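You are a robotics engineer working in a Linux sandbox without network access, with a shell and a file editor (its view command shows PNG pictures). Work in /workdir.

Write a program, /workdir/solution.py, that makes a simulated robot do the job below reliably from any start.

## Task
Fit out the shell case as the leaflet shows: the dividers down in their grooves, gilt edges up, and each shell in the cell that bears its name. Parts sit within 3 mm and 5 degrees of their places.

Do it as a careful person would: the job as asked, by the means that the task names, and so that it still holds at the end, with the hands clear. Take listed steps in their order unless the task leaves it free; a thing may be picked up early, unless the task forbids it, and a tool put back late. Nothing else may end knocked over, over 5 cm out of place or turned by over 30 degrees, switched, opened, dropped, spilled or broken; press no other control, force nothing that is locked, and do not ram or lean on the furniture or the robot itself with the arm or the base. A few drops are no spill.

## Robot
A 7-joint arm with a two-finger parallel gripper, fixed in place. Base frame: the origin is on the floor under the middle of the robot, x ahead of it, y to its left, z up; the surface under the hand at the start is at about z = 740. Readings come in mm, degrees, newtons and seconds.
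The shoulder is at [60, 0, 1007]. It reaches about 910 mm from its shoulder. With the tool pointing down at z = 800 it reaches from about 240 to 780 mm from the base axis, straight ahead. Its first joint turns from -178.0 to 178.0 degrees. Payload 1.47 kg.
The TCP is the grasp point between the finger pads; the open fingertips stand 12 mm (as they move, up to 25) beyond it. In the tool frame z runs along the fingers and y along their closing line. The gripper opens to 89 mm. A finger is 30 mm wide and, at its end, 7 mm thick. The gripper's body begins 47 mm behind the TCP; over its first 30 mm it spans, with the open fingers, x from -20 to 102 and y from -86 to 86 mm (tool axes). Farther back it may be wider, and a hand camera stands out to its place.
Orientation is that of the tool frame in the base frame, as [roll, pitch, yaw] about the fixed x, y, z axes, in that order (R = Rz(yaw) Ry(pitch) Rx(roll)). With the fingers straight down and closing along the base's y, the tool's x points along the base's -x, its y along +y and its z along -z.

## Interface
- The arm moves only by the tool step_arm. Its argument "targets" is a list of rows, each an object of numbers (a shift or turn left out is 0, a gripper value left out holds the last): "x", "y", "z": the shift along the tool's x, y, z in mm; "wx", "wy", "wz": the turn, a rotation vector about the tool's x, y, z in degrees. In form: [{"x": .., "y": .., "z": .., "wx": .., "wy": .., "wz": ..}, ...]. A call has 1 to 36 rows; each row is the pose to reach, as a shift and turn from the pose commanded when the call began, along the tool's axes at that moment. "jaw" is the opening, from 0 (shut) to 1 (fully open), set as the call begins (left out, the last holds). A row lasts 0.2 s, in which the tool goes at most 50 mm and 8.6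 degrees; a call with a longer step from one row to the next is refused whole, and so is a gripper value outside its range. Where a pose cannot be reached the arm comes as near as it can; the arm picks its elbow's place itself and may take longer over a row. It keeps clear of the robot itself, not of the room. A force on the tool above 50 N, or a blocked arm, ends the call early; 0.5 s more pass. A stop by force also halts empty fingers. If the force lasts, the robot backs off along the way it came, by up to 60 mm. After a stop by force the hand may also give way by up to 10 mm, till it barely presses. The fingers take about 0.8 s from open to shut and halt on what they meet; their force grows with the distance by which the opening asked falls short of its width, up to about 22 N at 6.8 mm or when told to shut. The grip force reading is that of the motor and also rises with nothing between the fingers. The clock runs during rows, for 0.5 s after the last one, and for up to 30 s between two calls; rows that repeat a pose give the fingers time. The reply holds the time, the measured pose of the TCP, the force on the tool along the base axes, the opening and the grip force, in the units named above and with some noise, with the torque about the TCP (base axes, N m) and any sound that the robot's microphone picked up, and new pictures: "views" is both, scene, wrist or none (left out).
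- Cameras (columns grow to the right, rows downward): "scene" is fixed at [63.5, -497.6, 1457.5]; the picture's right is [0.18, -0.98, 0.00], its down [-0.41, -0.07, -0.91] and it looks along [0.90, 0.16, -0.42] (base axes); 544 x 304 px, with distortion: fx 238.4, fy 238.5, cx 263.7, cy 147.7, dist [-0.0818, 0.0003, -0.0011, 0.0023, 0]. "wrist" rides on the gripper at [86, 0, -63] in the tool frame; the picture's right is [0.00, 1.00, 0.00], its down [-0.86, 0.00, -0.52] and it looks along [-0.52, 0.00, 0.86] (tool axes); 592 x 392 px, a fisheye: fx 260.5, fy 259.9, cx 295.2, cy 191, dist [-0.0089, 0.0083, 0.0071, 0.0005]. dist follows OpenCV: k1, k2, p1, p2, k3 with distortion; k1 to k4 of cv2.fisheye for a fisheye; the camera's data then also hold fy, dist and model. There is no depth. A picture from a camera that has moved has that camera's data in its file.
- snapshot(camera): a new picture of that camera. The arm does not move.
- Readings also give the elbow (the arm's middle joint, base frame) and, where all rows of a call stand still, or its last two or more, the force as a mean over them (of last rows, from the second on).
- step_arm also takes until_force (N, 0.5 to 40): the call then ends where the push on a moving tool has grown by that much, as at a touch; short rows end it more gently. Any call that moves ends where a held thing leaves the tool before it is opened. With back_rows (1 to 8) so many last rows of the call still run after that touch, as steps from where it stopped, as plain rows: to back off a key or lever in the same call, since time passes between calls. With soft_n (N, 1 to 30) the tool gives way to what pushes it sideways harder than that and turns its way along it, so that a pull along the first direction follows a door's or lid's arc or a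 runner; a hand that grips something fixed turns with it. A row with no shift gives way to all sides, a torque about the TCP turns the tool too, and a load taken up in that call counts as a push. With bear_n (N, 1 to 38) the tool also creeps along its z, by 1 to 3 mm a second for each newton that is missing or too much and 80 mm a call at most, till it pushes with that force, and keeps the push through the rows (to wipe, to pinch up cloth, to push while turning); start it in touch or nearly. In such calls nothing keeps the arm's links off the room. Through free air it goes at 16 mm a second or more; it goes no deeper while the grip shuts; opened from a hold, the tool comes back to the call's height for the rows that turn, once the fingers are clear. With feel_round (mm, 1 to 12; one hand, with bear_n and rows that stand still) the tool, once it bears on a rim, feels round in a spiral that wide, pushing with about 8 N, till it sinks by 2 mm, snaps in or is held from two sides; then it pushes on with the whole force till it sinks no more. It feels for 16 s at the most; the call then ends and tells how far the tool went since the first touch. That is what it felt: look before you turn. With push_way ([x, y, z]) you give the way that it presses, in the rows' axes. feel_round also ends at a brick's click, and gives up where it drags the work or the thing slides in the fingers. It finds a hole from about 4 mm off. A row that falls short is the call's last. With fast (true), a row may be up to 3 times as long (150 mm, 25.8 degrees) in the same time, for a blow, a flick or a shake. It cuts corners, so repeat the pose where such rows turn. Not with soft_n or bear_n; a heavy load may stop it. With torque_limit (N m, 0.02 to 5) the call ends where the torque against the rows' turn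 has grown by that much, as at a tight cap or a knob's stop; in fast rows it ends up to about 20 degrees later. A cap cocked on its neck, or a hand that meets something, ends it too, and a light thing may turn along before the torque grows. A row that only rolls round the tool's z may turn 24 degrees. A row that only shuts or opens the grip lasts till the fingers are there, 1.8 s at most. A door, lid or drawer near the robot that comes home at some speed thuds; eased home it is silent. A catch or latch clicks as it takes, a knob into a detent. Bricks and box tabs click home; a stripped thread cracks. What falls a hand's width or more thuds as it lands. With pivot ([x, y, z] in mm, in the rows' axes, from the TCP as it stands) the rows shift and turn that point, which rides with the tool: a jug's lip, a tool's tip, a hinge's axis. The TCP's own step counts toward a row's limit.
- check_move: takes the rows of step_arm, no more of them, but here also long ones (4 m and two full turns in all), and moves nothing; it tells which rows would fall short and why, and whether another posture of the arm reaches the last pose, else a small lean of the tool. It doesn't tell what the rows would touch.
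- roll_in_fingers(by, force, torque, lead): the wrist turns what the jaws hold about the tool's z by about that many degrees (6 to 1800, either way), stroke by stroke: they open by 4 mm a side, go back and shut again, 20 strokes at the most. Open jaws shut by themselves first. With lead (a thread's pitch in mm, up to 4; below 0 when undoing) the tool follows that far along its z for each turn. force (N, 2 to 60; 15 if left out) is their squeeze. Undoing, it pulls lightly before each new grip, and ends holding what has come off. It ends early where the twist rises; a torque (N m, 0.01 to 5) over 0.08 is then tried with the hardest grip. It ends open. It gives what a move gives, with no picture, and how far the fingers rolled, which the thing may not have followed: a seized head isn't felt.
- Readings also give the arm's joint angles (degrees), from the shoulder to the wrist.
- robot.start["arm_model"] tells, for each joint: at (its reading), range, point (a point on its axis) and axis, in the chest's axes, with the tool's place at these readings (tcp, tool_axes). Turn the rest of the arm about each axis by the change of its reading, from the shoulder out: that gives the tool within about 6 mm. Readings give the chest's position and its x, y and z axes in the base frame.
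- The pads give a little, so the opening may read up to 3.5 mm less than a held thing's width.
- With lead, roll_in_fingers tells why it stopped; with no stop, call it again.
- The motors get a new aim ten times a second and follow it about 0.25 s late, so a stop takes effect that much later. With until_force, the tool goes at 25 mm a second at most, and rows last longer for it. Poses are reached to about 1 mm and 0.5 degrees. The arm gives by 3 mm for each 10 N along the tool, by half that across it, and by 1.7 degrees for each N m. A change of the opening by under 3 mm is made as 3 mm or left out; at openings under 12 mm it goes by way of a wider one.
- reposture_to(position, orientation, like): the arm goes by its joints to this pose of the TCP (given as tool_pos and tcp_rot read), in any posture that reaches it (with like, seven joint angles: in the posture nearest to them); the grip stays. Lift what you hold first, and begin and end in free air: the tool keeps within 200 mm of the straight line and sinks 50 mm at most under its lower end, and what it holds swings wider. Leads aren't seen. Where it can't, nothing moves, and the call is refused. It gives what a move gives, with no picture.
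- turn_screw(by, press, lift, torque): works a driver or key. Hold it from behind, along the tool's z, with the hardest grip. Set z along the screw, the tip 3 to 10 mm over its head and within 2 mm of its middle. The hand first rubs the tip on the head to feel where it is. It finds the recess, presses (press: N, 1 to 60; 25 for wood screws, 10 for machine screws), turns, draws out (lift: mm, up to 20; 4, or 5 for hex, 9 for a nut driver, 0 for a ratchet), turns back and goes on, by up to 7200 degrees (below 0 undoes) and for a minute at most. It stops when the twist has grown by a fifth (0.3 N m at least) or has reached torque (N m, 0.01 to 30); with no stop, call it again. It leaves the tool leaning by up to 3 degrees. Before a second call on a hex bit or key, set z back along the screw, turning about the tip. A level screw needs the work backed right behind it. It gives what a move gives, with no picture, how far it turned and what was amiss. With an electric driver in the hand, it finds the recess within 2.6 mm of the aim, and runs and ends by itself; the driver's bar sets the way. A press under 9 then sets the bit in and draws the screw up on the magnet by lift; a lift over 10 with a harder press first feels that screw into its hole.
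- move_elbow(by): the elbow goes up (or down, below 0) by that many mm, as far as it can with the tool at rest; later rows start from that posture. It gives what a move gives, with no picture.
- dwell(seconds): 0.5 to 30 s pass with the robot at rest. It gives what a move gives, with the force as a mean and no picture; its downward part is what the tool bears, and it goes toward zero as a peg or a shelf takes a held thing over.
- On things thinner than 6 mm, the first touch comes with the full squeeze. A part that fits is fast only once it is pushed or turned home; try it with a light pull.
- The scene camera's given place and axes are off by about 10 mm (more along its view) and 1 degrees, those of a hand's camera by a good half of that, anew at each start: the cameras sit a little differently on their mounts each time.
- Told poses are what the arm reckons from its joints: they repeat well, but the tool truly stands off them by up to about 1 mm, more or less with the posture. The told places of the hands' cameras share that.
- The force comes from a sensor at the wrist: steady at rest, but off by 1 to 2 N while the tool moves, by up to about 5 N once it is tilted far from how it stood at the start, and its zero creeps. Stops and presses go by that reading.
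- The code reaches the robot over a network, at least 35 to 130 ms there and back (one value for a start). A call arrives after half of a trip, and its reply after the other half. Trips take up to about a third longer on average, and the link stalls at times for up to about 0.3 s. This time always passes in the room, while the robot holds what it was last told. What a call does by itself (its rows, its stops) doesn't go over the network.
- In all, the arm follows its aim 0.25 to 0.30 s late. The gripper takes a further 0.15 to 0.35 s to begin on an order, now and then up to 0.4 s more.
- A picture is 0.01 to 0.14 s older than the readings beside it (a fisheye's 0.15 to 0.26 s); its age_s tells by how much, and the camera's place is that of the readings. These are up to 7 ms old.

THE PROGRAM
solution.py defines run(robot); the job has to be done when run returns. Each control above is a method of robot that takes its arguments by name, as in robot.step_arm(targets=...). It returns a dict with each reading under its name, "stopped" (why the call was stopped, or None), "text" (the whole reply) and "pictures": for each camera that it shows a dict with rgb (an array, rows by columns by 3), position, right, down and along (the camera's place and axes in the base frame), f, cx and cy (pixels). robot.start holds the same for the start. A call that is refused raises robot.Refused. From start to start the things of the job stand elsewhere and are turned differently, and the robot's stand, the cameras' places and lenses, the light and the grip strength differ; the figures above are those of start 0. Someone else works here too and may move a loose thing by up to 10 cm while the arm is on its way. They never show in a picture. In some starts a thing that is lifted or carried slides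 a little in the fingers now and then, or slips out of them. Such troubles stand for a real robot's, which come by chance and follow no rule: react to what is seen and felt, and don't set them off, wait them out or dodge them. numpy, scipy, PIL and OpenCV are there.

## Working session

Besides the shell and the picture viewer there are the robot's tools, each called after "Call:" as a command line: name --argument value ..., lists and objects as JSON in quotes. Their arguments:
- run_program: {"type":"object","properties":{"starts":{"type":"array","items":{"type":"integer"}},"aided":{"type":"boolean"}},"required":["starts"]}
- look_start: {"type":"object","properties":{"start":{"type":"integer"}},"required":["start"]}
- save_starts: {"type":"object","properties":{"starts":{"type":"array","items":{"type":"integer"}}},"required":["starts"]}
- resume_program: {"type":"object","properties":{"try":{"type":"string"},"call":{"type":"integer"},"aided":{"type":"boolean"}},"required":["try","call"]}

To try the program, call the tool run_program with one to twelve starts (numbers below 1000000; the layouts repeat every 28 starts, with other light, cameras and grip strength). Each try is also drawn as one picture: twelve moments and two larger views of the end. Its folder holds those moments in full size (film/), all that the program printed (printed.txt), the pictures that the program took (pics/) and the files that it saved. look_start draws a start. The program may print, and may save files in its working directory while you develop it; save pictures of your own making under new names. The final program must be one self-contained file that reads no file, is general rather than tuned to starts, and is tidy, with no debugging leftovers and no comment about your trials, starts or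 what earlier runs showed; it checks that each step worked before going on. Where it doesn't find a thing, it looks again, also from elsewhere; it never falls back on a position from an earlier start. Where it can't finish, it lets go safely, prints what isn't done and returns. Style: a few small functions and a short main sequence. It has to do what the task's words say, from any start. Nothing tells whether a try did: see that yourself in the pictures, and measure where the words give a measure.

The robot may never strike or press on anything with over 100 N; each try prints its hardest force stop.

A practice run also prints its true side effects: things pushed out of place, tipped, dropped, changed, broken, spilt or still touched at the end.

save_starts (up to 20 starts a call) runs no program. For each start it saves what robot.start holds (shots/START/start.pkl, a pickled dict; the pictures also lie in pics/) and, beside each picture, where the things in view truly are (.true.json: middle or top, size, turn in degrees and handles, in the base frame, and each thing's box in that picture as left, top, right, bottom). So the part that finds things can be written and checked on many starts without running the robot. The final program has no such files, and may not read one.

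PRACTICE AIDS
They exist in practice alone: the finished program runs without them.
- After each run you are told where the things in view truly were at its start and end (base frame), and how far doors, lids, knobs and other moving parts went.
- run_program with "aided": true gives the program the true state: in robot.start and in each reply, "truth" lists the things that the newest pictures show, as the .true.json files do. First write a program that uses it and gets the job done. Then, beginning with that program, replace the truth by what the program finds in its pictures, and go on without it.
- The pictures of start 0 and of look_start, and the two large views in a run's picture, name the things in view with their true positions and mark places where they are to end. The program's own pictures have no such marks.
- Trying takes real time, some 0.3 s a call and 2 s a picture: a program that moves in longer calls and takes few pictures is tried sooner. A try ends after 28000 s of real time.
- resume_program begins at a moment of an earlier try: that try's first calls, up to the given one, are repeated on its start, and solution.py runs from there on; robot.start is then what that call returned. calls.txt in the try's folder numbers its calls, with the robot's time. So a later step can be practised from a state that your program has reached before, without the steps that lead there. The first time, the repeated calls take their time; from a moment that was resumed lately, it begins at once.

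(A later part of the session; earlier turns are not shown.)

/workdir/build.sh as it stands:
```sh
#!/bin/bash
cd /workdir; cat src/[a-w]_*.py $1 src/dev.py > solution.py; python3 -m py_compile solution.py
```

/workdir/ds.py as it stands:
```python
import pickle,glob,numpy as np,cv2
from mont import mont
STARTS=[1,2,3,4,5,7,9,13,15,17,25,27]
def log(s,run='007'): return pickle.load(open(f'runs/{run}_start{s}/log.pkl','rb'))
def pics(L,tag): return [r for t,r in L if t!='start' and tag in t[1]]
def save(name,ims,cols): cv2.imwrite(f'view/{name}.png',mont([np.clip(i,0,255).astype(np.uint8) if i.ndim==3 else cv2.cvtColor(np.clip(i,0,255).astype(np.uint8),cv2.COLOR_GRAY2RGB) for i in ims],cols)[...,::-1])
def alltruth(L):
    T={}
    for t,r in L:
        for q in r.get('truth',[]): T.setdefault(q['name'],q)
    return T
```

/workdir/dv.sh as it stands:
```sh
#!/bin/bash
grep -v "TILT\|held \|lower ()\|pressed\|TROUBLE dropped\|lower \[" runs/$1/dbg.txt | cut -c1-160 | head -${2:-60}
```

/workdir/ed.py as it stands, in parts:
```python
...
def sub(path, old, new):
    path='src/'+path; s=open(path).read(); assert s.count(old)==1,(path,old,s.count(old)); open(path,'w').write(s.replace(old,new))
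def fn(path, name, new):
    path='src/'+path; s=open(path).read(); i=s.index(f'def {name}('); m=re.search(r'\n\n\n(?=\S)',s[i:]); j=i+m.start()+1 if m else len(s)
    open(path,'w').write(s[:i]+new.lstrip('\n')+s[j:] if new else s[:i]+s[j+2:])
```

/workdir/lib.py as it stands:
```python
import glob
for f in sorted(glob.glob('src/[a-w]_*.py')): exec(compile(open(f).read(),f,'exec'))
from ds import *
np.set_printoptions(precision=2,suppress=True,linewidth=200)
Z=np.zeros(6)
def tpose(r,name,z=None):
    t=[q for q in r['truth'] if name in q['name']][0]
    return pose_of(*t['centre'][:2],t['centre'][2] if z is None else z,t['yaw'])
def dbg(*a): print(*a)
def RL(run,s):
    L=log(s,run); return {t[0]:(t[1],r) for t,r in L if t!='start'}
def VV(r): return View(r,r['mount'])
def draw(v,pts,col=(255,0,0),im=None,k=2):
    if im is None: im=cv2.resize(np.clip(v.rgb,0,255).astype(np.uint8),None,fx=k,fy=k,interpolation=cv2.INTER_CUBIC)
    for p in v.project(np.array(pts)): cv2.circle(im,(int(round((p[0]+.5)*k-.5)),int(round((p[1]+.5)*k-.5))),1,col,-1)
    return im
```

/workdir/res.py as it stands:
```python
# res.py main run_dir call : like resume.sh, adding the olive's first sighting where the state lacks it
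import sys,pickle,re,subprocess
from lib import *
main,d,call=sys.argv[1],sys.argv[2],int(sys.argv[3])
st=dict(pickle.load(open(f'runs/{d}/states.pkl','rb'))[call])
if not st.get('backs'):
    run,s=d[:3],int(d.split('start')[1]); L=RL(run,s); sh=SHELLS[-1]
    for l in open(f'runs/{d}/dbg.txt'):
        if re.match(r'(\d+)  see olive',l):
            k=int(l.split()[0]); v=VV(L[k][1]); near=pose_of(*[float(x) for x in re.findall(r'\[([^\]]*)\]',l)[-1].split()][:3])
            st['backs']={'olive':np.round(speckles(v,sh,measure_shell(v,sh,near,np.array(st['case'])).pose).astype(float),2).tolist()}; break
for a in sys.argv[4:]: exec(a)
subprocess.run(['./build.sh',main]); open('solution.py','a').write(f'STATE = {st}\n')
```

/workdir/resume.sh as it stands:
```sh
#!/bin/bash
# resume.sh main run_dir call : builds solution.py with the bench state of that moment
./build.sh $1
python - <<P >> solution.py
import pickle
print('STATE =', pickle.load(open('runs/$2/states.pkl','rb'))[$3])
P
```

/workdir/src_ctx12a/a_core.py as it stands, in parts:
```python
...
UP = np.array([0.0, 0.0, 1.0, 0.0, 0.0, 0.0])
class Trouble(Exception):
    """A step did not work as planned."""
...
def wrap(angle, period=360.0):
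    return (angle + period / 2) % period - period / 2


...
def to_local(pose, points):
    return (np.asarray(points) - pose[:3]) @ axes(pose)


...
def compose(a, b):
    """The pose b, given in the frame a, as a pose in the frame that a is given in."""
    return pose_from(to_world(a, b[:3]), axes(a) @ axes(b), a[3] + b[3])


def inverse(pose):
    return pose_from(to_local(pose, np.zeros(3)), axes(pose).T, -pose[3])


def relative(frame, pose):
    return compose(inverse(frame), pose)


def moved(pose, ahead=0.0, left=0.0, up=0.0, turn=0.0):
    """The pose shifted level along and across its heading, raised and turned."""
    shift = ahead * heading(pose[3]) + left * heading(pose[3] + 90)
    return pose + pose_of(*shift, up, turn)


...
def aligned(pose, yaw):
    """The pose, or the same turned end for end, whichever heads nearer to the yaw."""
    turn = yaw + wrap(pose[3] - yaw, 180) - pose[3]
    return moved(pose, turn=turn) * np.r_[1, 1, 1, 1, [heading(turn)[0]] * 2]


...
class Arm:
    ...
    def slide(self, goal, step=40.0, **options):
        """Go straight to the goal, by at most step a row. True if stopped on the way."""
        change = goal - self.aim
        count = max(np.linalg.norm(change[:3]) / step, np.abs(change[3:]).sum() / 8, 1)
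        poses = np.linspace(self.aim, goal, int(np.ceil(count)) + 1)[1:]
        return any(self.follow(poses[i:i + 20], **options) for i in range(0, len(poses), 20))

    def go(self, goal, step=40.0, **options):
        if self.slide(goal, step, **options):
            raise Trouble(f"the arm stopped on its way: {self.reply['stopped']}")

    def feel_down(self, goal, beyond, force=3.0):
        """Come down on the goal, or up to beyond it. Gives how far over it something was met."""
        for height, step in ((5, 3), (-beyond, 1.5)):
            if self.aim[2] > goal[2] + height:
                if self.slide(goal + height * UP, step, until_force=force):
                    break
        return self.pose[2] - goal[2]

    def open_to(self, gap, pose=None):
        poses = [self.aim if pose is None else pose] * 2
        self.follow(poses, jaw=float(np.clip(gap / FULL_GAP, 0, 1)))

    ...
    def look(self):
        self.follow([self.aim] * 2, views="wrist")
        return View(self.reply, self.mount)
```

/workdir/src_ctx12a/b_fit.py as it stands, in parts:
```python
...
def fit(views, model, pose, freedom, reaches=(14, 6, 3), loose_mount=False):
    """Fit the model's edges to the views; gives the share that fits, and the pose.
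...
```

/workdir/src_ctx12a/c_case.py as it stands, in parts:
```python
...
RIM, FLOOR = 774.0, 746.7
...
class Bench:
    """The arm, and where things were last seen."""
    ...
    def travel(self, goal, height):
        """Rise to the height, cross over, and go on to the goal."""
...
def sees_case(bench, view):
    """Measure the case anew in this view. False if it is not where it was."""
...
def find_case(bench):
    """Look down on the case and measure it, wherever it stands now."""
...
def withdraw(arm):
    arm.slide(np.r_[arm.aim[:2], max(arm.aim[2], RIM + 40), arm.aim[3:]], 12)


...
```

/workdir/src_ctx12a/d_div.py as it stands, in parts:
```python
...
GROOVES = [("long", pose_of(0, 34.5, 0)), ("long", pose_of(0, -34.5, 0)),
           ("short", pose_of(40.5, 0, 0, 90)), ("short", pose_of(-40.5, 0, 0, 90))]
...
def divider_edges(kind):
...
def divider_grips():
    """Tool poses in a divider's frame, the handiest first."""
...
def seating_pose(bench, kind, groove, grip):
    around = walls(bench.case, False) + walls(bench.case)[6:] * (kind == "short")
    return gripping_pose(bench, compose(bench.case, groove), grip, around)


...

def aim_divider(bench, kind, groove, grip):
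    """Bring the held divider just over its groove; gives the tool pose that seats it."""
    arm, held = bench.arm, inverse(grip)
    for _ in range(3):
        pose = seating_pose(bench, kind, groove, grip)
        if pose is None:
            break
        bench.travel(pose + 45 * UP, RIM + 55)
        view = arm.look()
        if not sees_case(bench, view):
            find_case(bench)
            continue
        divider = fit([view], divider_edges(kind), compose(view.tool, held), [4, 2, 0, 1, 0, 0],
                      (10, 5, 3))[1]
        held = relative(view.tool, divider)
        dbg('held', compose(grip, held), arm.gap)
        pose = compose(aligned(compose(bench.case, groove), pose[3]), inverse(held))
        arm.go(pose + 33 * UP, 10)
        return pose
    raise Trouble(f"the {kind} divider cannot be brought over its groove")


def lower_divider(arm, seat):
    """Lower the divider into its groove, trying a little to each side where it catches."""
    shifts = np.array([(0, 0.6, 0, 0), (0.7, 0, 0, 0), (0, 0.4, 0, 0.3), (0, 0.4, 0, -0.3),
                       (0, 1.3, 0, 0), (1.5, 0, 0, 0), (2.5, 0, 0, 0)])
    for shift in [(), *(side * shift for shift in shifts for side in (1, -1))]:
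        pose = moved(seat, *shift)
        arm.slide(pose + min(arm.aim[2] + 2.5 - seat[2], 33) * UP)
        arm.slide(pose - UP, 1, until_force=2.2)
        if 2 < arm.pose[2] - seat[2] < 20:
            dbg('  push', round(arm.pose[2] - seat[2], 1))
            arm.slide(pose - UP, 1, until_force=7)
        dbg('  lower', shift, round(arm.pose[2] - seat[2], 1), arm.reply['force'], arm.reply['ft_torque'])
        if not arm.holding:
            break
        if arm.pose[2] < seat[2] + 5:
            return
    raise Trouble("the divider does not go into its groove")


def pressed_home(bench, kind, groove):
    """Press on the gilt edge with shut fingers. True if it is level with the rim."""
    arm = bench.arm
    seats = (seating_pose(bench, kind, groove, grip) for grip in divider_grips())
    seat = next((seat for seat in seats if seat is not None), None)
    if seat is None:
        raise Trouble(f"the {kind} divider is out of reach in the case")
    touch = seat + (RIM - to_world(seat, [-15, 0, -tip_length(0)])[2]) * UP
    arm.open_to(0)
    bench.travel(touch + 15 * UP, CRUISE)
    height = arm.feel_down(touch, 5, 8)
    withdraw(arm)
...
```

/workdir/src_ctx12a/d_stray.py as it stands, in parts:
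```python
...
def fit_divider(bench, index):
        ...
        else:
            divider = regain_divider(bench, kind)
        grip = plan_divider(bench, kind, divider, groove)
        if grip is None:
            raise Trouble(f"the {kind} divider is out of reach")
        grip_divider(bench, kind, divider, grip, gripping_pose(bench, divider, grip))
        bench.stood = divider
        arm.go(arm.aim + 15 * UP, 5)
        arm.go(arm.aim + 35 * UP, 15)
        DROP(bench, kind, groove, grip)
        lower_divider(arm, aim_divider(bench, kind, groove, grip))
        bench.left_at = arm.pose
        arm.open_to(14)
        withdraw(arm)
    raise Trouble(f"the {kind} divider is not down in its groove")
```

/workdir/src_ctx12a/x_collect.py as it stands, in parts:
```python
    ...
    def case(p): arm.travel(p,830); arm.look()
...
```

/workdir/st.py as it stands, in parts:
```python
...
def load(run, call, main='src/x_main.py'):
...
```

```bash
cd /workdir && sed -n 1,60p runs/052_start336/dbg.txt | cut -c1-130; grep -c "does not go into its groove" runs/041_*/dbg.txt runs/039_*/dbg.txt | tr '\n' ' '
```

```text
75 held [ 0.8 -0.  -0.  -0.1 -0.  -0. ] 6.1
79   lower () 0.2 [-0.3, 0.0, 1.6] [-0.09, -0.08, -0.02]
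93 pressed -0.7
118 held [ 0.6 -0.   0.  -0.  -0.   0. ] 6.1
121   lower () 25.9 [-0.3, -0.6, 0.8] [0.04, -0.08, -0.03]
123   lower [0.  0.6 0.  0. ] 26.4 [-0.4, -0.6, 0.8] [0.03, -0.09, -0.03]
125   lower [-0.  -0.6 -0.  -0. ] 27.2 [-0.7, -0.3, 0.7] [-0.01, -0.1, -0.05]
128   lower [0.7 0.  0.  0. ] 0.0 [-0.3, 0.0, 1.1] [-0.06, -0.08, -0.03]
140 pressed -0.7
167 held [-0.  -0.3 -0.  -0.1 -0.   0. ] 6.1
170   push 17.5
171   lower () 13.0 [0.1, 0.0, 0.5] [-0.02, -0.01, 0.0]
173   push 13.0
174   lower [0.  0.6 0.  0. ] 13.0 [0.1, 0.4, 0.5] [-0.03, 0.07, -0.02]
176   push 12.8
177   lower [-0.  -0.6 -0.  -0. ] 12.8 [-0.3, -0.5, 0.7] [-0.04, -0.04, -0.04]
179   push 13.6
180   lower [0.7 0.  0.  0. ] 12.8 [0.2, 0.7, 0.1] [-0.1, -0.04, -0.01]
182   push 13.2
183   lower [-0.7 -0.  -0.  -0. ] 13.2 [0.0, 0.2, 0.1] [-0.06, 0.03, 0.0]
185   push 13.0
186   lower [0.  0.4 0.  0.3] 13.0 [-0.3, 0.0, 0.8] [-0.04, -0.04, -0.09]
188   push 12.9
189   lower [-0.  -0.4 -0.  -0.3] 12.9 [-0.7, -0.2, 1.1] [-0.11, 0.1, 0.06]
191   push 12.8
192   lower [ 0.   0.4  0.  -0.3] 12.7 [0.1, 0.3, 0.5] [-0.08, -0.01, 0.01]
194   push 12.9
195   lower [-0.  -0.4 -0.   0.3] 12.9 [-0.7, -0.7, 0.5] [-0.04, -0.03, -0.08]
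197   push 14.4
198   lower [0.  1.3 0.  0. ] 13.0 [-0.4, 1.1, 0.0] [-0.03, 0.0, -0.11]
200   push 13.6
201   lower [-0.  -1.3 -0.  -0. ] 12.8 [-0.2, -1.0, 0.3] [-0.07, 0.01, -0.12]
203   push 15.0
204   lower [1.5 0.  0.  0. ] 13.0 [0.8, 0.3, 0.1] [-0.07, 0.06, -0.03]
206   push 12.8
207   lower [-1.5 -0.  -0.  -0. ] 12.8 [-0.5, 0.4, 0.3] [-0.05, 0.04, -0.02]
209   push 15.1
210   lower [2.5 0.  0.  0. ] 12.8 [2.8, -0.1, 0.1] [-0.02, 0.05, 0.03]
212   push 14.5
213   lower [-2.5 -0.  -0.  -0. ] 12.8 [-3.5, -0.3, 1.4] [-0.09, -0.04, -0.05]
213 TROUBLE the divider does not go into its groove
244 held [ 0.1 -0.1  0.  -0.1 -0.  -0. ] 6.1
247   lower () 25.7 [-0.4, -0.4, 0.5] [-0.01, -0.06, -0.05]
249   lower [0.  0.6 0.  0. ] 25.8 [0.3, 0.0, 0.1] [-0.05, 0.07, -0.02]
251   lower [-0.  -0.6 -0.  -0. ] 26.8 [0.0, -0.3, 0.1] [-0.05, 0.02, -0.04]
253   lower [0.7 0.  0.  0. ] 26.3 [0.3, 0.3, -0.3] [-0.05, 0.04, -0.01]
255   lower [-0.7 -0.  -0.  -0. ] 25.8 [-0.5, -0.5, 0.4] [0.02, -0.03, -0.04]
257   lower [0.  0.4 0.  0.3] 25.5 [-0.7, 0.2, 0.2] [-0.06, -0.05, 0.0]
259   push 17.4
260   lower [-0.  -0.4 -0.  -0.3] -0.3 [0.6, 0.1, 1.1] [-0.05, 0.13, 0.02]
276 pressed -0.4
303 held [-1.9 -0.4  0.  -0.  -0.  -0. ] 6.1
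306   lower () 30.1 [0.6, -0.6, -0.2] [0.07, 0.1, 0.02]
308   lower [0.  0.6 0.  0. ] 29.9 [0.3, -0.4, 0.4] [0.02, 0.06, 0.0]
310   lower [-0.  -0.6 -0.  -0. ] 30.1 [0.4, -0.5, 0.3] [0.05, 0.06, 0.0]
312   lower [0.7 0.  0.  0. ] 29.8 [0.3, -0.7, 0.8] [0.08, 0.05, 0.0]
314   lower [-0.7 -0.  -0.  -0. ] 29.8 [0.3, -0.7, 0.5] [0.1, 0.04, 0.01]
316   lower [0.  0.4 0.  0.3] 30.3 [0.2, -0.7, 1.1] [0.06, 0.02, -0.01]
318   lower [-0.  -0.4 -0.  -0.3] 30.1 [0.1, -0.8, 0.0] [0.1, 0.03, 0.01]
320   lower [ 0.   0.4  0.  -0.3] 30.0 [0.5, -0.8, 0.2] [0.1, 0.08, 0.01]
runs/041_start317/dbg.txt:0 runs/041_start320/dbg.txt:0 runs/041_start321/dbg.txt:0 runs/041_start322/dbg.txt:0 runs/041_start323/dbg.txt:0 runs/041_start324/dbg.txt:0 runs/041_start325/dbg.txt:1 runs/041_start326/dbg.txt:0 runs/041_start327/dbg.txt:1 runs/041_start328/dbg.txt:0 runs/041_start329/dbg.txt:0 runs/041_start330/dbg.txt:0 runs/039_start305/dbg.txt:0 runs/039_start307/dbg.txt:0 runs/039_start312/dbg.txt:0 runs/039_start313/dbg.txt:0 runs/039_start314/dbg.txt:0 runs/039_start315/dbg.txt:0 runs/039_start316/dbg.txt:0 runs/039_start317/dbg.txt:0 runs/039_start318/dbg.txt:0 runs/039_start319/dbg.txt:0 runs/039_start320/dbg.txt:3 runs/039_start321/dbg.txt:0 
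```

```bash
cd /workdir && for s in 339 340 341; do echo == $s; grep -B18 "does not go into its groove" runs/052_start$s/dbg.txt | cut -c1-130 | sed -n '1,7p'; done; ./dv.sh 052_start339 50
```

```text
== 339
168   lower () 0.2 [-0.2, -0.1, 0.4] [0.01, -0.07, 0.02]
180 pressed -0.4
204 held [ 0.   0.5  0.  -0.1 -0.   0. ] 5.9
207   lower () 34.7 [-0.3, 0.4, 0.0] [-0.01, -0.02, 0.0]
209   lower [0.  0.6 0.  0. ] 34.5 [-0.1, 0.9, 0.1] [0.06, -0.01, -0.13]
211   lower [-0.  -0.6 -0.  -0. ] 34.6 [-0.1, 2.3, 0.3] [0.11, 0.0, -0.09]
213   lower [0.7 0.  0.  0. ] 34.5 [-0.3, 0.5, -0.1] [0.06, -0.03, -0.09]
== 340
178   lower () -0.8 [0.4, -0.9, 0.1] [0.13, 0.1, 0.03]
194 pressed -0.3
235 held [-1.4 -0.2  0.   0.2 -0.  -0. ] 6.1
238   lower () 29.3 [-0.1, -1.0, 0.6] [0.15, 0.08, 0.06]
240   lower [0.  0.6 0.  0. ] 29.7 [-0.2, -1.2, 0.5] [0.15, 0.03, 0.09]
242   lower [-0.  -0.6 -0.  -0. ] 29.6 [0.2, -0.8, 0.3] [0.14, 0.09, 0.06]
244   lower [0.7 0.  0.  0. ] 30.4 [0.1, -0.9, 0.6] [0.11, 0.03, 0.06]
== 341
281   push 13.6
282   lower [-0.  -0.4 -0.  -0.3] 13.6 [-0.2, 0.1, 0.8] [-0.06, -0.04, 0.02]
284   push 13.6
285   lower [ 0.   0.4  0.  -0.3] 13.6 [0.4, -0.2, 0.6] [0.02, -0.07, 0.04]
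287   push 13.6
288   lower [-0.  -0.4 -0.   0.3] 13.6 [-0.7, -0.5, 0.7] [0.0, -0.05, -0.04]
290   push 14.9
235 TROUBLE the divider does not go into its groove
237 LOST 368.5 attempt>let_go>travel [670.9 320.2 849.5  -5.7   4.7  -0.1] gap 0.0
269   stray 11.8 [622.  264.6 742.9   0.5   0.3  93.4]
275   across -0.2 52 [0.1 0.  0.4]
277   got 27.9 [-0.4 -0.8  3.3]
283   put down 2.6 27.9 [ 0.3 -0.2  0.8]
310   stray 10.21 [251.1  74.  770.2  21.3  12.7  75.5]
315   across 0.4 53 [-0.1 -0.1  0.4]
317   got 27.9 [-0.4 -0.4  0.5]
322   put down 9.4 27.9 [-0.7 -0.1  1.2]
344   stray 6.34 [384.5 109.7 776.7  18.4  -0.   80.6]
352   pinched 6.4 [-0.4  0.6  3. ]
357   put down 18.1 6.4 [ 0.2  0.  -0.2]
380   stray 9.71 [430.   15.9 777.4  18.5  -0.2  79.5]
385   across 0.3 53 [ 0.3 -0.2  0.3]
387   got 27.9 [ 0.3 -0.1  0.3]
392   put down 6.6 27.9 [-0.2 -0.4  1.2]
414   stray 6.49 [385.3 109.3 777.1  19.   -0.1  81.5]
422   pinched 5.9 [0.5 1.6 2.2]
427   put down 9.0 5.9 [ 0.1 -0.5  0.1]
453   stray 9.9 [456.1  37.5 776.6  20.8   0.1 -80.8]
458   across -0.2 53 [ 0.2 -0.6  0.5]
460   got 27.5 [ 0.3 -0.4  0.4]
465   put down 6.7 27.5 [-0.1 -0.5  0.7]
467 TROUBLE the short divider cannot be stood up again
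493   stray 10.01 [394.1 -23.2 777.  169.2  -0.   81.8]
500 TROUBLE the fingers did not get the short divider
526   stray 8.53 [387.9 -69.8 742.3   0.8   0.  -90.1]
532   shoved 1 0 0 741.5 [-80.2  -1.2   0.5  -0.2  -0.    0.1] [ 0.1 -0.3 -0.1]
557   stray 10.24 [317.7 -71.4 742.9   0.9   0.3 -86. ]
563   shoved 1 0 0 741.5 [-79.8  -1.8  -0.2   0.    0.1   0. ] [ 0.3 -0.8 -0.8]
588 TROUBLE the arm stopped on its way: None
593 TROUBLE the arm stopped on its way: None
625   stray 7.56 [247.1 -75.3 743.3 181.8   0.2  80.7]
632   shoved 1 0 0 741.5 [-80.2  -2.    0.1  -0.1  -0.1   0. ] [ 0.  -0.7 -0.6]
647 TROUBLE the arm stopped on its way: None
```

```bash
cd /workdir && cat > src/x_exp.py <<'EOF'


def run(robot):
    bench = Bench(robot); arm = bench.arm
    v = arm.look()
    for q in arm.reply['truth']:
        if 'divider' in q['name'] and 'block' not in q['name'] or q['name'] == 'shell case':
            print(q['name'], to_local(bench.case, q['centre']), round(wrap(q['yaw'] - bench.case[3]), 1), q['tilt'], q['foot_top_z'], {k: v for k, v in q.items() if k not in ('name', 'centre', 'yaw', 'tilt', 'foot_top_z', 'box')})
    print('tool', relative(bench.case, arm.pose), arm.gap)
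EOF
grep -n "held\|TROUBLE" runs/052_start341/dbg.txt; sed -n 200,207p runs/052_start339/calls_log.txt | cut -c1-200; python res.py src/x_exp.py 052_start339 204
```

```text
1:69 held [ 0.  -0.1  0.   0.  -0.  -0. ] 6.1
4:111 held [ 0.1 -0.2 -0.   0.1 -0.   0. ] 6.1
8:158 TROUBLE the arm stopped on its way: stopped in row 5: the held thing left the tool; the commanded pose is now the measured one
13:215 held [ 0.  -0.1 -0.   0.1 -0.  -0. ] 6.1
16:260 held [-0.  -0.2 -0.   0.2 -0.   0. ] 6.1
47:306 TROUBLE the divider does not go into its groove
48:340 held [ 0.9  0.  -0.   0.  -0.   0. ] 6.1
200 326.8 attempt>fit_divider [671.9, 320.6, 826.8, -5.8, 4.9, 0.1] e [0.0, -0.5, -0.4, -0.1] F [0.1, 0.2, -0.4] [-0.03, 0.01, 0.01] g 5.9 27.0 j [31, 50, -4, 68, 0, 58, 34] {}  
201 327.6 fit_divider>aim_divider>travel [672.1, 320.8, 829.7, -5.8, 5.0, 0.1] e [0.2, -0.3, 0.7, -0.1] F [0.4, 0.1, -0.4] [-0.02, 0.05, 0.02] g 5.9 27.2 j [31, 50, -4, 68, 0, 59, 34] {}  
202 330.2 fit_divider>aim_divider>travel [402.3, 33.1, 828.8, 4.4, 4.9, 0.2] e [0.5, -0.6, -0.2, 0.2] F [0.1, -0.1, 0.0] [0.01, 0.02, 0.01] g 5.9 26.5 j [17, -13, -12, 158, -5, 30, 5] {}  
203 331.0 fit_divider>aim_divider>travel [402.7, 33.5, 822.3, 4.3, 4.9, 0.1] e [0.9, -0.2, 0.1, 0.1] F [0.4, 0.3, 0.0] [0.01, 0.05, -0.01] g 5.9 27.2 j [17, -12, -12, 158, -5, 29, 5] {}  
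204 332.0 fit_divider>aim_divider>look [402.6, 33.5, 822.4, 4.3, 4.9, 0.1] e [0.5, -0.2, 0.2, 0.0] F [0.3, 0.1, -0.2] [0.04, 0.04, -0.01] g 5.9 27.5 j [17, -12, -12, 158, -5, 29, 5] {}  
205 333.2 attempt>fit_divider>aim_divider [401.9, 32.7, 812.1, 4.1, 5.1, 0.2] e [0.1, -0.2, 1.9, -0.3] F [-2.7, 1.4, 3.0] [0.09, -0.16, -0.08] g 5.9 27.7 j [17, -10, -12, 158, -4, 26, 4] {}  
206 334.0 attempt>fit_divider>lower_divider [402.0, 32.7, 812.1, 4.2, 5.1, 0.2] e [0.2, -0.2, 1.9, -0.2] F [-2.3, 1.5, 2.5] [0.09, -0.13, -0.09] g 5.9 27.5 j [17, -10, -12, 159, -4, 26, 4] {}  
207 335.0 attempt>fit_divider>lower_divider [401.8, 32.7, 811.9, 4.1, 5.2, 0.2] e [-0.0, -0.2, 21.7, -0.3] F [-0.3, 0.4, 0.0] [-0.01, -0.02, 0.0] g 5.9 27.5 j [17, -10, -12, 159, -4, 26, 4] {'until_fo
```

Call:
resume_program --try "052_start339" --call 204 --aided true

```text
start 339: the program ran to its end; ended at 333 s after 1 calls; force stops 0; side effects: sc strip3 is still touched; picture: runs/053_start339/film.png
truly, at the start (base frame, mm): shell case middle [388.0, 73.0, 757.0], turned 94.0 degrees; long divider middle [676.0, 465.0, 760.0], turned -6.0 degrees; long divider middle [671.0, 418.0, 760.0], turned -6.0 degrees; short divider middle [666.0, 370.0, 760.0], turned -6.0 degrees; short divider middle [661.0, 322.0, 760.0], turned -6.0 degrees; small scallop shell middle [584.0, -152.0, 747.0], turned -13.0 degrees; small whelk shell middle [731.0, -47.0, 753.0], turned -115.0 degrees; small cockle shell middle [650.0, -41.0, 750.0], turned 86.0 degrees; small cowrie shell middle [366.0, -133.0, 750.0], turned -11.0 degrees; small red starfish middle [677.0, 69.0, 747.0], turned 119.0 degrees; small moon snail shell middle [448.0, -138.0, 750.0], turned -94.0 degrees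; small turret shell middle [678.0, -151.0, 749.0], turned 151.0 degrees; small urchin shell middle [574.0, 78.0, 751.0], turned -41.0 degrees; small olive shell middle [597.0, -271.0, 750.0], turned 42.0 degrees
truly, at the end (base frame, mm): shell case middle [388.0, 73.0, 757.0], turned 94.0 degrees; long divider middle [353.0, 71.0, 760.0], turned 94.0 degrees; long divider middle [423.0, 76.0, 760.0], turned 94.0 degrees; short divider middle [385.0, 114.0, 760.0], turned 4.0 degrees; short divider middle [392.0, 33.0, 789.0], turned 4.0 degrees; small scallop shell middle [584.0, -152.0, 747.0], turned -13.0 degrees; small whelk shell middle [731.0, -47.0, 753.0], turned -115.0 degrees; small cockle shell middle [650.0, -41.0, 750.0], turned 86.0 degrees; small cowrie shell middle [366.0, -133.0, 750.0], turned -11.0 degrees; small red starfish middle [677.0, 69.0, 747.0], turned 119.0 degrees; small moon snail shell middle [448.0, -138.0, 750.0], turned -94.0 degrees; small turret shell middle [678.0, -151.0, 749.0], turned 151.0 degrees; small urchin shell middle [574.0, 78.0, 751.0], turned -41.0 degrees
shell case [ -0.3   0.1 -17. ] -0.2 0 [740.0, 774.0] {'size': [260.0, 224.0, 34.0]}
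long divider [  0.3  35.1 -14. ] -0.2 0 [746.0, 774.0] {'size': [245.0, 6.0, 28.0]}
long divider [  0.1 -35.1 -14. ] -0.2 0 [746.0, 774.0] {'size': [245.0, 6.0, 28.0]}
short divider [ 40.8   0.  -14. ] -90.2 0 [746.0, 774.0] {'size': [209.0, 6.0, 28.0]}
short divider [-40.5  -1.   15. ] -90.2 3 [769.0, 810.0] {'size': [209.0, 6.0, 28.0]}
tool [-41.2 -11.7  48.4 -89.9   4.9   0.1] 5.9
```

```bash
cd /workdir && cat > t4.py <<'EOF'
from lib import *
import re,sys
from multiprocessing import Pool
def job(d):
    run,s=d[5:8],int(d.split('start')[1]); L=RL(run,s); out=[]
    S=pickle.load(open(d+'/states.pkl','rb')); lines=open(d+'/dbg.txt').read().splitlines(); n=0
    for i,l in enumerate(lines):
        n+='pressed' in l
        m=re.match(r'(\d+) held \[(.*)\]',l)
        if not m: continue
        k=int(m[1]); v=VV(L[k][1]); st=S[k]; kind='long' if n<2 else 'short'
        if st.get('stood') is None: continue
        held=relative(np.array(st['taken_at']),aligned(np.array(st['stood']),st['taken_at'][3]))
        start=compose(v.tool,held); start=np.r_[compose(compose(np.array(st['case']),GROOVES[min(n,3)][1]),Z)[:2],start[2],aligned(compose(np.array(st['case']),GROOVES[min(n,3)][1]),start[3])[3],0,0]
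        sh,p=fit([v],divider_edges(kind),start,[4,2,10,1,3,0],(10,5,3))
        sh0,p0=fit([v],divider_edges(kind),start,[4,2,0,1,0,0],(10,5,3))
        nxt=[x.split(']')[-3].split(')')[-1].split()[0] if 'lower' in x else '' for x in lines[i+1:i+3] if 'lower' in x][:1]
        cnt=len(list(itertools.takewhile(lambda x:'lower' in x or 'push' in x,lines[i+1:])))
        out.append(f"{s} {k} {kind} pitch {v.tool[4]:.0f} sh {sh:.2f} {relative(start,p)[:5].round(1)} old {sh0:.2f} {relative(start,p0)[:2].round(1)} first {nxt} n {cnt}")
    return out
with Pool(2) as p:
    for r in p.imap(job,sorted(glob.glob('runs/052_*'))): print('\n'.join(r))
EOF
OMP_NUM_THREADS=1 timeout 550 python t4.py;  python res.py src/x_exp.py 052_start340 235
```

```text
331 63 long pitch 40 sh 1.00 [ 2.1  0.7 -3.9  0.4  1.2] old 1.00 [0.6 0.7] first ['1.0'] n 1
331 104 long pitch 25 sh 1.00 [ 0.5 -0.4  0.7  0.3 -0.5] old 1.00 [ 0.5 -0.4] first ['26.5'] n 5
331 149 short pitch 15 sh 0.00 [-0.   0.3  1.   0.1  1. ] old 0.00 [0.  0.3] first ['25.5'] n 4
331 192 short pitch 15 sh 0.00 [-0.  -0.2 -0.7  0.1  0.5] old 0.00 [-0.  -0.2] first ['0.2'] n 1
332 63 long pitch 25 sh 1.00 [ 0.7  0.2  2.4 -0.1  0.5] old 1.00 [0.5 0.2] first ['0.5'] n 1
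332 107 long pitch 15 sh 1.00 [ 0.7  0.7 -0.4  0.   0.4] old 1.00 [0.7 0.7] first ['-0.4'] n 1
332 148 short pitch 25 sh 0.95 [-2.5  0.1  2.4 -0.1  0.7] old 1.00 [-0.5  0.1] first ['0.6'] n 1
332 191 short pitch 25 sh 0.98 [ 0.6 -0.2 -0.1  0.   0.1] old 0.98 [ 0.7 -0.2] first ['-0.1'] n 1
333 67 long pitch 25 sh 1.00 [-0.1 -0.2 -1.8 -0.1  1.1] old 1.00 [ 0.  -0.3] first ['-0.5'] n 1
333 108 long pitch 25 sh 1.00 [ 0.5 -0.3 -2.6 -0.   1.3] old 1.00 [ 0.6 -0.4] first ['24.9'] n 2
333 152 short pitch 10 sh 1.00 [-0.1 -0.2  0.6 -0.1  1.1] old 0.97 [ 0.4 -0.1] first ['-0.6'] n 1
333 195 short pitch 25 sh 0.95 [-1.2  0.1 -1.9 -0.3  2.7] old 0.95 [ 0.3 -0. ] first ['-0.8'] n 1
334 66 long pitch 25 sh 1.00 [ 0.5  0.  -1.5 -0.   2.4] old 1.00 [0.4 0.1] first ['0.4'] n 1
334 109 long pitch 25 sh 0.95 [ 1.1 -0.  -3.2  0.2  5.3] old 0.95 [ 0.9 -0. ] first ['-0.3'] n 1
334 150 short pitch 25 sh 0.98 [-1.7  0.   5.  -0.1 -0.9] old 0.95 [ 0.3 -0.1] first ['-0.4'] n 1
334 195 short pitch 15 sh 0.00 [-0.  -0.1  2.7  0.2  0.1] old 0.00 [ 0.  -0.1] first ['-0.2'] n 1
335 66 long pitch 25 sh 1.00 [-0.1  0.3 -1.1  0.3  0.3] old 1.00 [-0.1  0.3] first ['0.1'] n 1
335 107 long pitch 25 sh 0.67 [-0.6  0.   1.7  0.2 -1.1] old 0.67 [-0.9 -0. ] first ['0.2'] n 1
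335 146 short pitch 15 sh 0.95 [-1.5 -0.6  2.9  0.2  1.3] old 0.98 [ 0.1 -0.6] first ['25.2'] n 2
335 187 short pitch 15 sh 0.95 [-1.5 -0.7  2.4 -0.2  2.2] old 0.98 [ 0.3 -0.7] first ['0.4'] n 1
336 75 long pitch 25 sh 1.00 [ 1.1 -0.7  2.5 -0.2  1.6] old 0.67 [ 0.9 -0.6] first ['0.2'] n 1
336 118 long pitch 25 sh 1.00 [ 1.3 -0.  -0.1 -0.4  3.5] old 1.00 [ 1.  -0.1] first ['25.9'] n 4
336 167 short pitch 20 sh 0.95 [ -0.2  -0.1 -21.5  -0.4   7.2] old 0.00 [-0.  -0.4] first ['13.0'] n 30
336 244 short pitch 20 sh 0.95 [-1.7 -0.2  1.3 -0.1  1.2] old 1.00 [-0.1 -0.1] first ['25.7'] n 8
336 303 short pitch 10 sh 1.00 [ -0.7   0.  -10.4  -0.2   2.1] old 0.94 [-2.  -0.1] first ['30.1'] n 15
336 363 short pitch 10 sh 0.95 [ 0.1 -0.3  2.   0.2 -0.4] old 0.95 [ 0.3 -0.2] first ['26.0'] n 3
337 61 long pitch 15 sh 1.00 [ 1.  -0.   0.1  0.   0. ] old 1.00 [ 0.9 -0. ] first ['-0.2'] n 1
337 104 long pitch 25 sh 1.00 [-0.1 -0.5  1.   0.   0.5] old 1.00 [-0.2 -0.4] first ['0.0'] n 1
337 153 short pitch 25 sh 0.98 [-0.4  0.2  0.  -0.1  1.1] old 1.00 [0.7 0.2] first ['25.6'] n 3
337 200 short pitch 25 sh 0.93 [-1.4 -0.4  0.1 -0.2  0.7] old 0.95 [-0.8 -0.4] first ['0.2'] n 1
338 61 long pitch 15 sh 1.00 [ 0.1 -0.5 -1.7  0.1  1.7] old 1.00 [ 0.2 -0.4] first ['-0.7'] n 1
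338 100 long pitch 15 sh 1.00 [ 0.3 -0.1 -5.2  0.1  0.6] old 0.50 [ 1.1 -0.1] first ['3.8'] n 2
338 144 short pitch 25 sh 1.00 [-1.5 -0.6 -5.5  0.1  5. ] old 0.98 [ 0.5 -0.7] first ['27.9'] n 5
338 195 short pitch 25 sh 0.98 [-1.6  0.5 -4.4  0.1  4.2] old 0.95 [0.3 0.4] first ['27.3'] n 3
339 75 long pitch 25 sh 1.00 [-0.3 -0.1 -1.7 -0.1  1.4] old 1.00 [-0.3 -0.1] first ['1.0'] n 1
339 120 long pitch 25 sh 1.00 [-0.3  0.2 -1.8  0.   1.7] old 1.00 [-0.3  0.2] first ['0.9'] n 1
339 164 short pitch 5 sh 0.00 [ 0.   0.6  1.3 -0.1 -0.9] old 0.00 [-0.   0.6] first ['0.2'] n 1
339 204 short pitch 5 sh 1.00 [ -0.2  -0.1 -15.1   0.    3.6] old 0.00 [0.  0.3] first ['34.7'] n 15
340 82 long pitch 35 sh 1.00 [ 1.3 -0.3 -1.1  0.2  0.2] old 1.00 [ 1.1 -0.3] first ['0.4'] n 1
340 129 long pitch 25 sh 1.00 [-0.3  0.4 -0.4  0.3 -1.9] old 1.00 [-0.2  0.4] first ['-0.7'] n 1
340 174 short pitch 25 sh 0.98 [-0.5  0.   2.8  0.3 -0.3] old 1.00 [0.6 0.1] first ['-0.8'] n 1
340 235 short pitch 25 sh 0.95 [-2.5 -0.8  0.4  0.1 -0. ] old 0.95 [-2.3 -0.8] first ['29.3'] n 15
340 297 short pitch 25 sh 0.95 [-2.3 -0.8  2.2 -0.1  0.2] old 0.98 [-1.  -0.8] first ['26.9'] n 3
341 69 long pitch 25 sh 1.00 [-0.4 -0.2 -2.1 -0.2  3.2] old 1.00 [-0.5 -0.2] first ['0.6'] n 1
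341 111 long pitch 25 sh 1.00 [-0.   0.1 -1.3 -0.1  1.9] old 1.00 [-0.   0.1] first ['-0.4'] n 1
341 215 short pitch 15 sh 0.00 [-0.   0.2  0.1  0.1  0.9] old 0.00 [0.  0.2] first ['0.7'] n 1
341 260 short pitch 25 sh 1.00 [ -2.4   0.  -10.    0.    2.1] old 0.00 [-0.  -0.1] first ['13.9'] n 30
341 340 short pitch 25 sh 0.95 [-1.1  0.2  1.7 -0.1  0.8] old 0.98 [0.7 0.2] first ['-0.2'] n 1
342 68 long pitch 25 sh 0.98 [ 0.4 -0.6 -5.5  0.   1.5] old 0.50 [ 0.6 -0.8] first ['4.0'] n 2
342 114 long pitch 25 sh 0.98 [ 0.6 -0.7  2.8  0.4 -1.2] old 0.98 [ 0.4 -0.5] first ['0.5'] n 1
342 153 short pitch 15 sh 0.98 [-1.6 -0.3  3.8  0.1  0.2] old 1.00 [0.1 0. ] first ['-0.4'] n 1
342 196 short pitch 25 sh 1.00 [-3.5 -0.2  4.3 -0.2  0.3] old 0.98 [-0.9 -0. ] first ['0.6'] n 2
```

Call:
resume_program --try "052_start340" --call 235 --aided true

```text
start 340: the program ran to its end; ended at 398 s after 1 calls; force stops 0; side effects: sc strip3 is still touched; picture: runs/054_start340/film.png
truly, at the start (base frame, mm): shell case middle [596.0, 304.0, 757.0], turned -92.0 degrees; long divider middle [602.0, 646.0, 760.0], turned -32.0 degrees; long divider middle [577.0, 605.0, 760.0], turned -32.0 degrees; short divider middle [552.0, 564.0, 760.0], turned -32.0 degrees; short divider middle [527.0, 523.0, 760.0], turned -32.0 degrees; small scallop shell middle [349.0, -36.0, 747.0], turned 134.0 degrees; small whelk shell middle [540.0, 136.0, 753.0], turned 171.0 degrees; small cockle shell middle [761.0, 15.0, 750.0], turned -138.0 degrees; small cowrie shell middle [364.0, 79.0, 750.0], turned -135.0 degrees; small red starfish middle [718.0, 116.0, 747.0], turned -45.0 degrees; small moon snail shell middle [496.0, 72.0, 750.0], turned -105.0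 degrees; small turret shell middle [679.0, -57.0, 749.0], turned 173.0 degrees; small urchin shell middle [580.0, 65.0, 751.0], turned 79.0 degrees; small olive shell middle [428.0, 213.0, 750.0], turned 91.0 degrees
truly, at the end (base frame, mm): shell case middle [596.0, 304.0, 757.0], turned -92.0 degrees; long divider middle [630.0, 303.0, 760.0], turned 88.0 degrees; long divider middle [561.0, 305.0, 760.0], turned 88.0 degrees; short divider middle [595.0, 263.0, 760.0], turned -2.0 degrees; short divider middle [597.0, 344.0, 801.0], turned -2.0 degrees; small scallop shell middle [349.0, -36.0, 747.0], turned 134.0 degrees; small whelk shell middle [540.0, 136.0, 753.0], turned 171.0 degrees; small cockle shell middle [761.0, 15.0, 750.0], turned -138.0 degrees; small cowrie shell middle [364.0, 79.0, 750.0], turned -135.0 degrees; small red starfish middle [718.0, 116.0, 747.0], turned -45.0 degrees; small moon snail shell middle [496.0, 72.0, 750.0], turned -105.0 degrees; small turret shell middle [679.0, -57.0, 749.0], turned 173.0 degrees; small urchin shell middle [580.0, 65.0, 751.0], turned 79.0 degrees; small olive shell middle [428.0, 213.0, 750.0], turned 91.0 degrees; divider block middle [570.0, 583.0, 747.0], turned -31.0 degrees; shell case leaflet middle [892.0, 308.0, 873.0], turned -91.0 degrees
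shell case [  0.5   0.1 -17. ] -0.4 0 [740.0, 774.0] {'size': [260.0, 224.0, 34.0]}
long divider [  0.6  34.1 -14. ] 179.6 0 [746.0, 774.0] {'size': [245.0, 6.0, 28.0]}
long divider [  0.5 -34.9 -14. ] 179.6 0 [746.0, 774.0] {'size': [245.0, 6.0, 28.0]}
short divider [ 41.5   0.2 -14. ] 89.6 0 [746.0, 774.0] {'size': [209.0, 6.0, 28.0]}
short divider [-39.5  -0.   27. ] 89.6 1 [786.0, 816.0] {'size': [209.0, 6.0, 28.0]}
tool [ -40.1   -5.3   50.7 -269.9   25.    -0.3] 6.1
```

```bash
cd /workdir && cat > e1.py <<'EOF'
from ed import *
fn('d_div.py','aim_divider','''def aim_divider(bench, kind, groove, grip):
    """Bring the held divider over its groove and measure both.

    Gives the tool pose that seats it, and how far it has slid down in the fingers.
    """
    arm = bench.arm
    for _ in range(3):
        pose = seating_pose(bench, kind, groove, grip)
        if pose is None:
            break
        bench.travel(pose + 58 * UP, RIM + 60)
        view = arm.look()
        if sees_case(bench, view):
            level, slid = (fit([view], divider_edges(kind), compose(view.tool, inverse(grip)),
                               [4, 2, 10 * free, 1, 3 * free, 0], (10, 5, 3))[1] for free in (0, 1))
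            dbg('held', relative(compose(view.tool, inverse(grip)), level), relative(level, slid), arm.gap)
            seat = aligned(compose(bench.case, groove), pose[3])
            return compose(seat, relative(level, view.tool)), level[2] - slid[2]
        find_case(bench)
    raise Trouble(f"the {kind} divider cannot be brought over its groove")


def grip_anew(bench, kind, groove, grip):
    """Stand the held divider on the rim beside its groove, and take it as deep as at first."""
    arm = bench.arm
    stand = moved(seating_pose(bench, kind, groove, grip), left=9, up=RIM - FLOOR + 0.5)
    bench.travel(stand + 30 * UP, 0)
    h = arm.feel_down(stand, 0)
    arm.open_to(12)
    arm.slide(stand, 2, until_force=4)
    arm.open_to(0)
    dbg('  anew', round(h, 1), arm.pose - stand, arm.gap)
    arm.go(stand + 30 * UP, 10)
''')
fn('d_div.py','lower_divider','''def lower_divider(arm, seat):
    """Lower the divider, trying a little to each side where it catches. True if it went in."""
    shifts = np.array([(0, 0.6, 0, 0), (0.7, 0, 0, 0), (0, 0.4, 0, 0.3), (0, 0.4, 0, -0.3),
                       (0, 1.3, 0, 0), (1.5, 0, 0, 0), (2.5, 0, 0, 0)])
    arm.go(seat + 35 * UP, 10)
    for shift in [(), *(side * shift for shift in shifts for side in (1, -1))]:
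        pose = moved(seat, *shift)
        arm.slide(pose + min(arm.aim[2] + 2.5 - seat[2], 35) * UP)
        arm.slide(pose - UP, 1, until_force=2.2)
        if 2 < arm.pose[2] - seat[2] < 20:
            dbg('  push', round(arm.pose[2] - seat[2], 1))
            arm.slide(pose - UP, 1, until_force=7)
        dbg('  lower', shift, round(arm.pose[2] - seat[2], 1), arm.reply['force'], arm.reply['ft_torque'])
        if not 9 < arm.pose[2] - seat[2] < 28.5:
            break
    return arm.pose[2] < seat[2] + 9


def seat_divider(bench, kind, groove, grip):
    """Set the held divider into its groove; one that has slid in the fingers is gripped anew."""
    arm = bench.arm
    for attempt in range(4):
        seat, slid = aim_divider(bench, kind, groove, grip)
        if (slid < 6 or attempt % 2) and lower_divider(arm, seat):
            return
        if not arm.holding:
            break
        grip_anew(bench, kind, groove, grip)
    raise Trouble(f"the {kind} divider does not go into its groove")
''')
sub('d_div.py','for attempt in range(4):','for count in range(4):')
sub('d_div.py','or attempt % 2','or count % 2')
sub('d_stray.py','lower_divider(arm, aim_divider(bench, kind, groove, grip))','seat_divider(bench, kind, groove, grip)')
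sub('d_stray.py','arm.go(arm.aim + 35 * UP, 15)','arm.go(arm.aim + 43 * UP, 15)')
EOF
python e1.py; grep -n "def fit_divider" -B3 -A3 src/d_stray.py | head -3; cat > src/x_exp.py <<'EOF'


def run(robot):
    bench = Bench(robot); arm = bench.arm
    kind, groove = GROOVES[bench.index]
    grip = relative(aligned(bench.stood, bench.taken_at[3]), bench.taken_at)
    grip = min(divider_grips(), key=lambda g: np.abs(g - grip).sum())
    seat_divider(bench, kind, groove, grip)
    arm.open_to(14); withdraw(arm); find_case(bench)
    print(pressed_home(bench, kind, groove))
EOF
python res.py src/x_exp.py 052_start339 201 "st['index']=3"; grep -n "aim_divider" runs/052_start336/calls_log.txt | cut -c1-90 | sed -n '8,24p'
```

```text
241-    raise Trouble(f"the {kind} divider cannot be stood up again")
242-
243-
115:115 176.7 fit_divider>aim_divider>travel [488.8, 278.3, 853.8, 69.7, 12.7, -0.1] e [-0
116:116 178.2 fit_divider>aim_divider>travel [480.5, 201.6, 828.6, 93.2, 25.1, -0.1] e [-0
117:117 179.0 fit_divider>aim_divider>travel [480.8, 202.1, 824.4, 93.1, 25.1, -0.1] e [-0
118:118 179.9 fit_divider>aim_divider>look [480.8, 202.0, 824.6, 93.1, 25.1, -0.1] e [-0.0
119:119 181.1 attempt>fit_divider>aim_divider [480.4, 200.8, 812.4, 93.6, 25.0, -0.1] e [-
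163:163 250.7 fit_divider>aim_divider>travel [520.6, 428.0, 829.4, 45.3, 20.0, -0.1] e [-0
164:164 253.7 fit_divider>aim_divider>travel [486.6, 316.5, 828.5, 137.5, 20.0, -0.4] e [-
165:165 255.4 fit_divider>aim_divider>travel [445.5, 243.8, 828.7, 183.3, 20.0, -0.1] e [-
166:166 256.2 fit_divider>aim_divider>travel [445.7, 243.8, 824.5, 183.2, 20.1, 0.0] e [-0
167:167 257.2 fit_divider>aim_divider>look [446.0, 244.2, 824.3, 183.2, 20.1, -0.1] e [0.0
168:168 258.4 attempt>fit_divider>aim_divider [446.9, 244.4, 812.3, 183.6, 19.8, -0.1] e [
240:240 362.2 fit_divider>aim_divider>travel [522.0, 427.6, 829.0, 45.0, 20.1, 0.1] e [0.5
241:241 365.2 fit_divider>aim_divider>travel [487.7, 317.2, 829.1, 137.3, 20.1, 0.1] e [-0
242:242 367.0 fit_divider>aim_divider>travel [445.9, 244.7, 829.2, 183.5, 20.2, 0.2] e [-0
243:243 367.7 fit_divider>aim_divider>travel [446.5, 244.4, 824.4, 183.3, 20.2, 0.2] e [0.
244:244 368.7 fit_divider>aim_divider>look [446.5, 244.5, 824.6, 183.3, 20.2, 0.2] e [0.3,
245:245 369.9 attempt>fit_divider>aim_divider [446.7, 244.7, 812.4, 183.9, 20.0, -0.3] e [
```

Call:
resume_program --try "052_start339" --call 201 --aided true

```text
start 339: the program crashed; ended at 330 s after 2 calls; force stops 0; side effects: none; picture: runs/055_start339/film.png
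truly, at the start (base frame, mm): shell case middle [388.0, 73.0, 757.0], turned 94.0 degrees; long divider middle [676.0, 465.0, 760.0], turned -6.0 degrees; long divider middle [671.0, 418.0, 760.0], turned -6.0 degrees; short divider middle [666.0, 370.0, 760.0], turned -6.0 degrees; short divider middle [661.0, 322.0, 760.0], turned -6.0 degrees; small scallop shell middle [584.0, -152.0, 747.0], turned -13.0 degrees; small whelk shell middle [731.0, -47.0, 753.0], turned -115.0 degrees; small cockle shell middle [650.0, -41.0, 750.0], turned 86.0 degrees; small cowrie shell middle [366.0, -133.0, 750.0], turned -11.0 degrees; small red starfish middle [677.0, 69.0, 747.0], turned 119.0 degrees; small moon snail shell middle [448.0, -138.0, 750.0], turned -94.0 degrees; small turret shell middle [678.0, -151.0, 749.0], turned 151.0 degrees; small urchin shell middle [574.0, 78.0, 751.0], turned -41.0 degrees; small olive shell middle [597.0, -271.0, 750.0], turned 42.0 degrees
truly, at the end (base frame, mm): shell case middle [388.0, 73.0, 757.0], turned 94.0 degrees; long divider middle [353.0, 71.0, 760.0], turned 94.0 degrees; long divider middle [423.0, 76.0, 760.0], turned 94.0 degrees; short divider middle [385.0, 114.0, 760.0], turned 4.0 degrees; short divider middle [522.0, 152.0, 770.0], turned 29.0 degrees; small scallop shell middle [584.0, -152.0, 747.0], turned -13.0 degrees; small cockle shell middle [650.0, -41.0, 750.0], turned 86.0 degrees; small cowrie shell middle [366.0, -133.0, 750.0], turned -11.0 degrees; small red starfish middle [677.0, 69.0, 747.0], turned 119.0 degrees; small moon snail shell middle [448.0, -138.0, 750.0], turned -94.0 degrees; small urchin shell middle [574.0, 78.0, 751.0], turned -41.0 degrees; divider block middle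 [668.0, 394.0, 747.0], turned -6.0 degrees; shell case leaflet middle [892.0, 123.0, 873.0], turned -87.0 degrees
Traceback (most recent call last):
  File "solution.py", line 2142, in run
    _run(Spy(robot))
    ~~~~^^^^^^^^^^^^
  File "solution.py", line 2072, in run
    seat_divider(bench, kind, groove, grip)
    ~~~~~~~~~~~~^^^^^^^^^^^^^^^^^^^^^^^^^^^
  File "solution.py", line 935, in seat_divider
    seat, slid = aim_divider(bench, kind, groove, grip)
                 ~~~~~~~~~~~^^^^^^^^^^^^^^^^^^^^^^^^^^^
  File "solution.py", line 888, in aim_divider
    bench.travel(pose + 58 * UP, RIM + 60)
    ~~~~~~~~~~~~^^^^^^^^^^^^^^^^^^^^^^^^^^
  File "solution.py", line 592, in travel
    arm.go(pose)
    ~~~~~~^^^^^^
  File "solution.py", line 267, in go
    raise Trouble(f"the arm stopped on its way: {self.reply['stopped']}")
<run_path>.Trouble: the arm stopped on its way: stopped in row 8: the held thing left the tool; the commanded pose is now the measured one
```

```bash
cd /workdir && cat runs/055_start339/dbg.txt | cut -c1-150;  python res.py src/x_exp.py 052_start336 165 "st['index']=2"
```

```text
2 LOST 330.4 seat_divider>aim_divider>travel [477.3 113.  834.5   1.6   5.2   0.2] gap 0.0
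2 TILT short divider [522.0, 152.0, 770.0] 29.0 96
```

Call:
resume_program --try "052_start336" --call 165 --aided true

```text
start 336: the program ran to its end; ended at 309 s after 32 calls; force stops 0; side effects: none; picture: runs/056_start336/film.png
truly, at the start (base frame, mm): shell case middle [447.0, 204.0, 757.0], turned 93.0 degrees; long divider middle [521.0, 558.0, 760.0], turned -1.0 degrees; long divider middle [520.0, 510.0, 760.0], turned -1.0 degrees; short divider middle [520.0, 462.0, 760.0], turned -1.0 degrees; short divider middle [519.0, 414.0, 760.0], turned -1.0 degrees; small scallop shell middle [843.0, -110.0, 747.0], turned -37.0 degrees; small whelk shell middle [611.0, -14.0, 753.0], turned 163.0 degrees; small cockle shell middle [741.0, 58.0, 750.0], turned 2.0 degrees; small cowrie shell middle [509.0, -132.0, 750.0], turned -141.0 degrees; small red starfish middle [691.0, 239.0, 747.0], turned -73.0 degrees; small moon snail shell middle [670.0, -237.0, 750.0], turned 87.0 degrees; small turret shell middle [395.0, -1.0, 749.0], turned 177.0 degrees; small urchin shell middle [503.0, -210.0, 751.0], turned -119.0 degrees; small olive shell middle [399.0, -79.0, 750.0], turned 17.0 degrees; divider block middle [520.0, 486.0, 747.0], turned -1.0 degrees
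truly, at the end (base frame, mm): shell case middle [447.0, 204.0, 757.0], turned 93.0 degrees; long divider middle [412.0, 202.0, 760.0], turned 93.0 degrees; long divider middle [481.0, 207.0, 760.0], turned 93.0 degrees; short divider middle [444.0, 244.0, 760.0], turned -177.0 degrees; short divider middle [519.0, 414.0, 760.0], turned -1.0 degrees; small scallop shell middle [843.0, -110.0, 747.0], turned -37.0 degrees; small whelk shell middle [611.0, -14.0, 753.0], turned 163.0 degrees; small cockle shell middle [741.0, 58.0, 750.0], turned 2.0 degrees; small cowrie shell middle [509.0, -132.0, 750.0], turned -141.0 degrees; small red starfish middle [691.0, 239.0, 747.0], turned -73.0 degrees; small moon snail shell middle [670.0, -237.0, 750.0], turned 87.0 degrees; small turret shell middle [395.0, -1.0, 749.0], turned 177.0 degrees; small urchin shell middle [503.0, -210.0, 751.0], turned -119.0 degrees; small olive shell middle [399.0, -79.0, 750.0], turned 17.0 degrees; divider block middle [520.0, 486.0, 747.0], turned -1.0 degrees
True
```

```bash
cd /workdir && cat runs/056_start336/dbg.txt | cut -c1-150
```

```text
3 held [-0.  -0.3  0.  -0.1 -0.   0. ] [ -0.6   0.3 -18.5  -0.1   5.3  -0. ] 6.1
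8   anew 12.9 [ 0.4  0.1 -0.3  0.2  0.1  0. ] 6.1
11 held [ 0.9 -0.2 -0.  -0.  -0.  -0. ] [-2.1 -0.   1.9 -0.   1.5 -0. ] 6.1
14   lower () 26.2 [0.0, -0.1, -0.2] [0.01, 0.02, -0.01]
17   lower [0.  0.6 0.  0. ] -0.8 [0.1, 0.0, 0.6] [-0.01, 0.03, -0.01]
32 pressed -0.2
```

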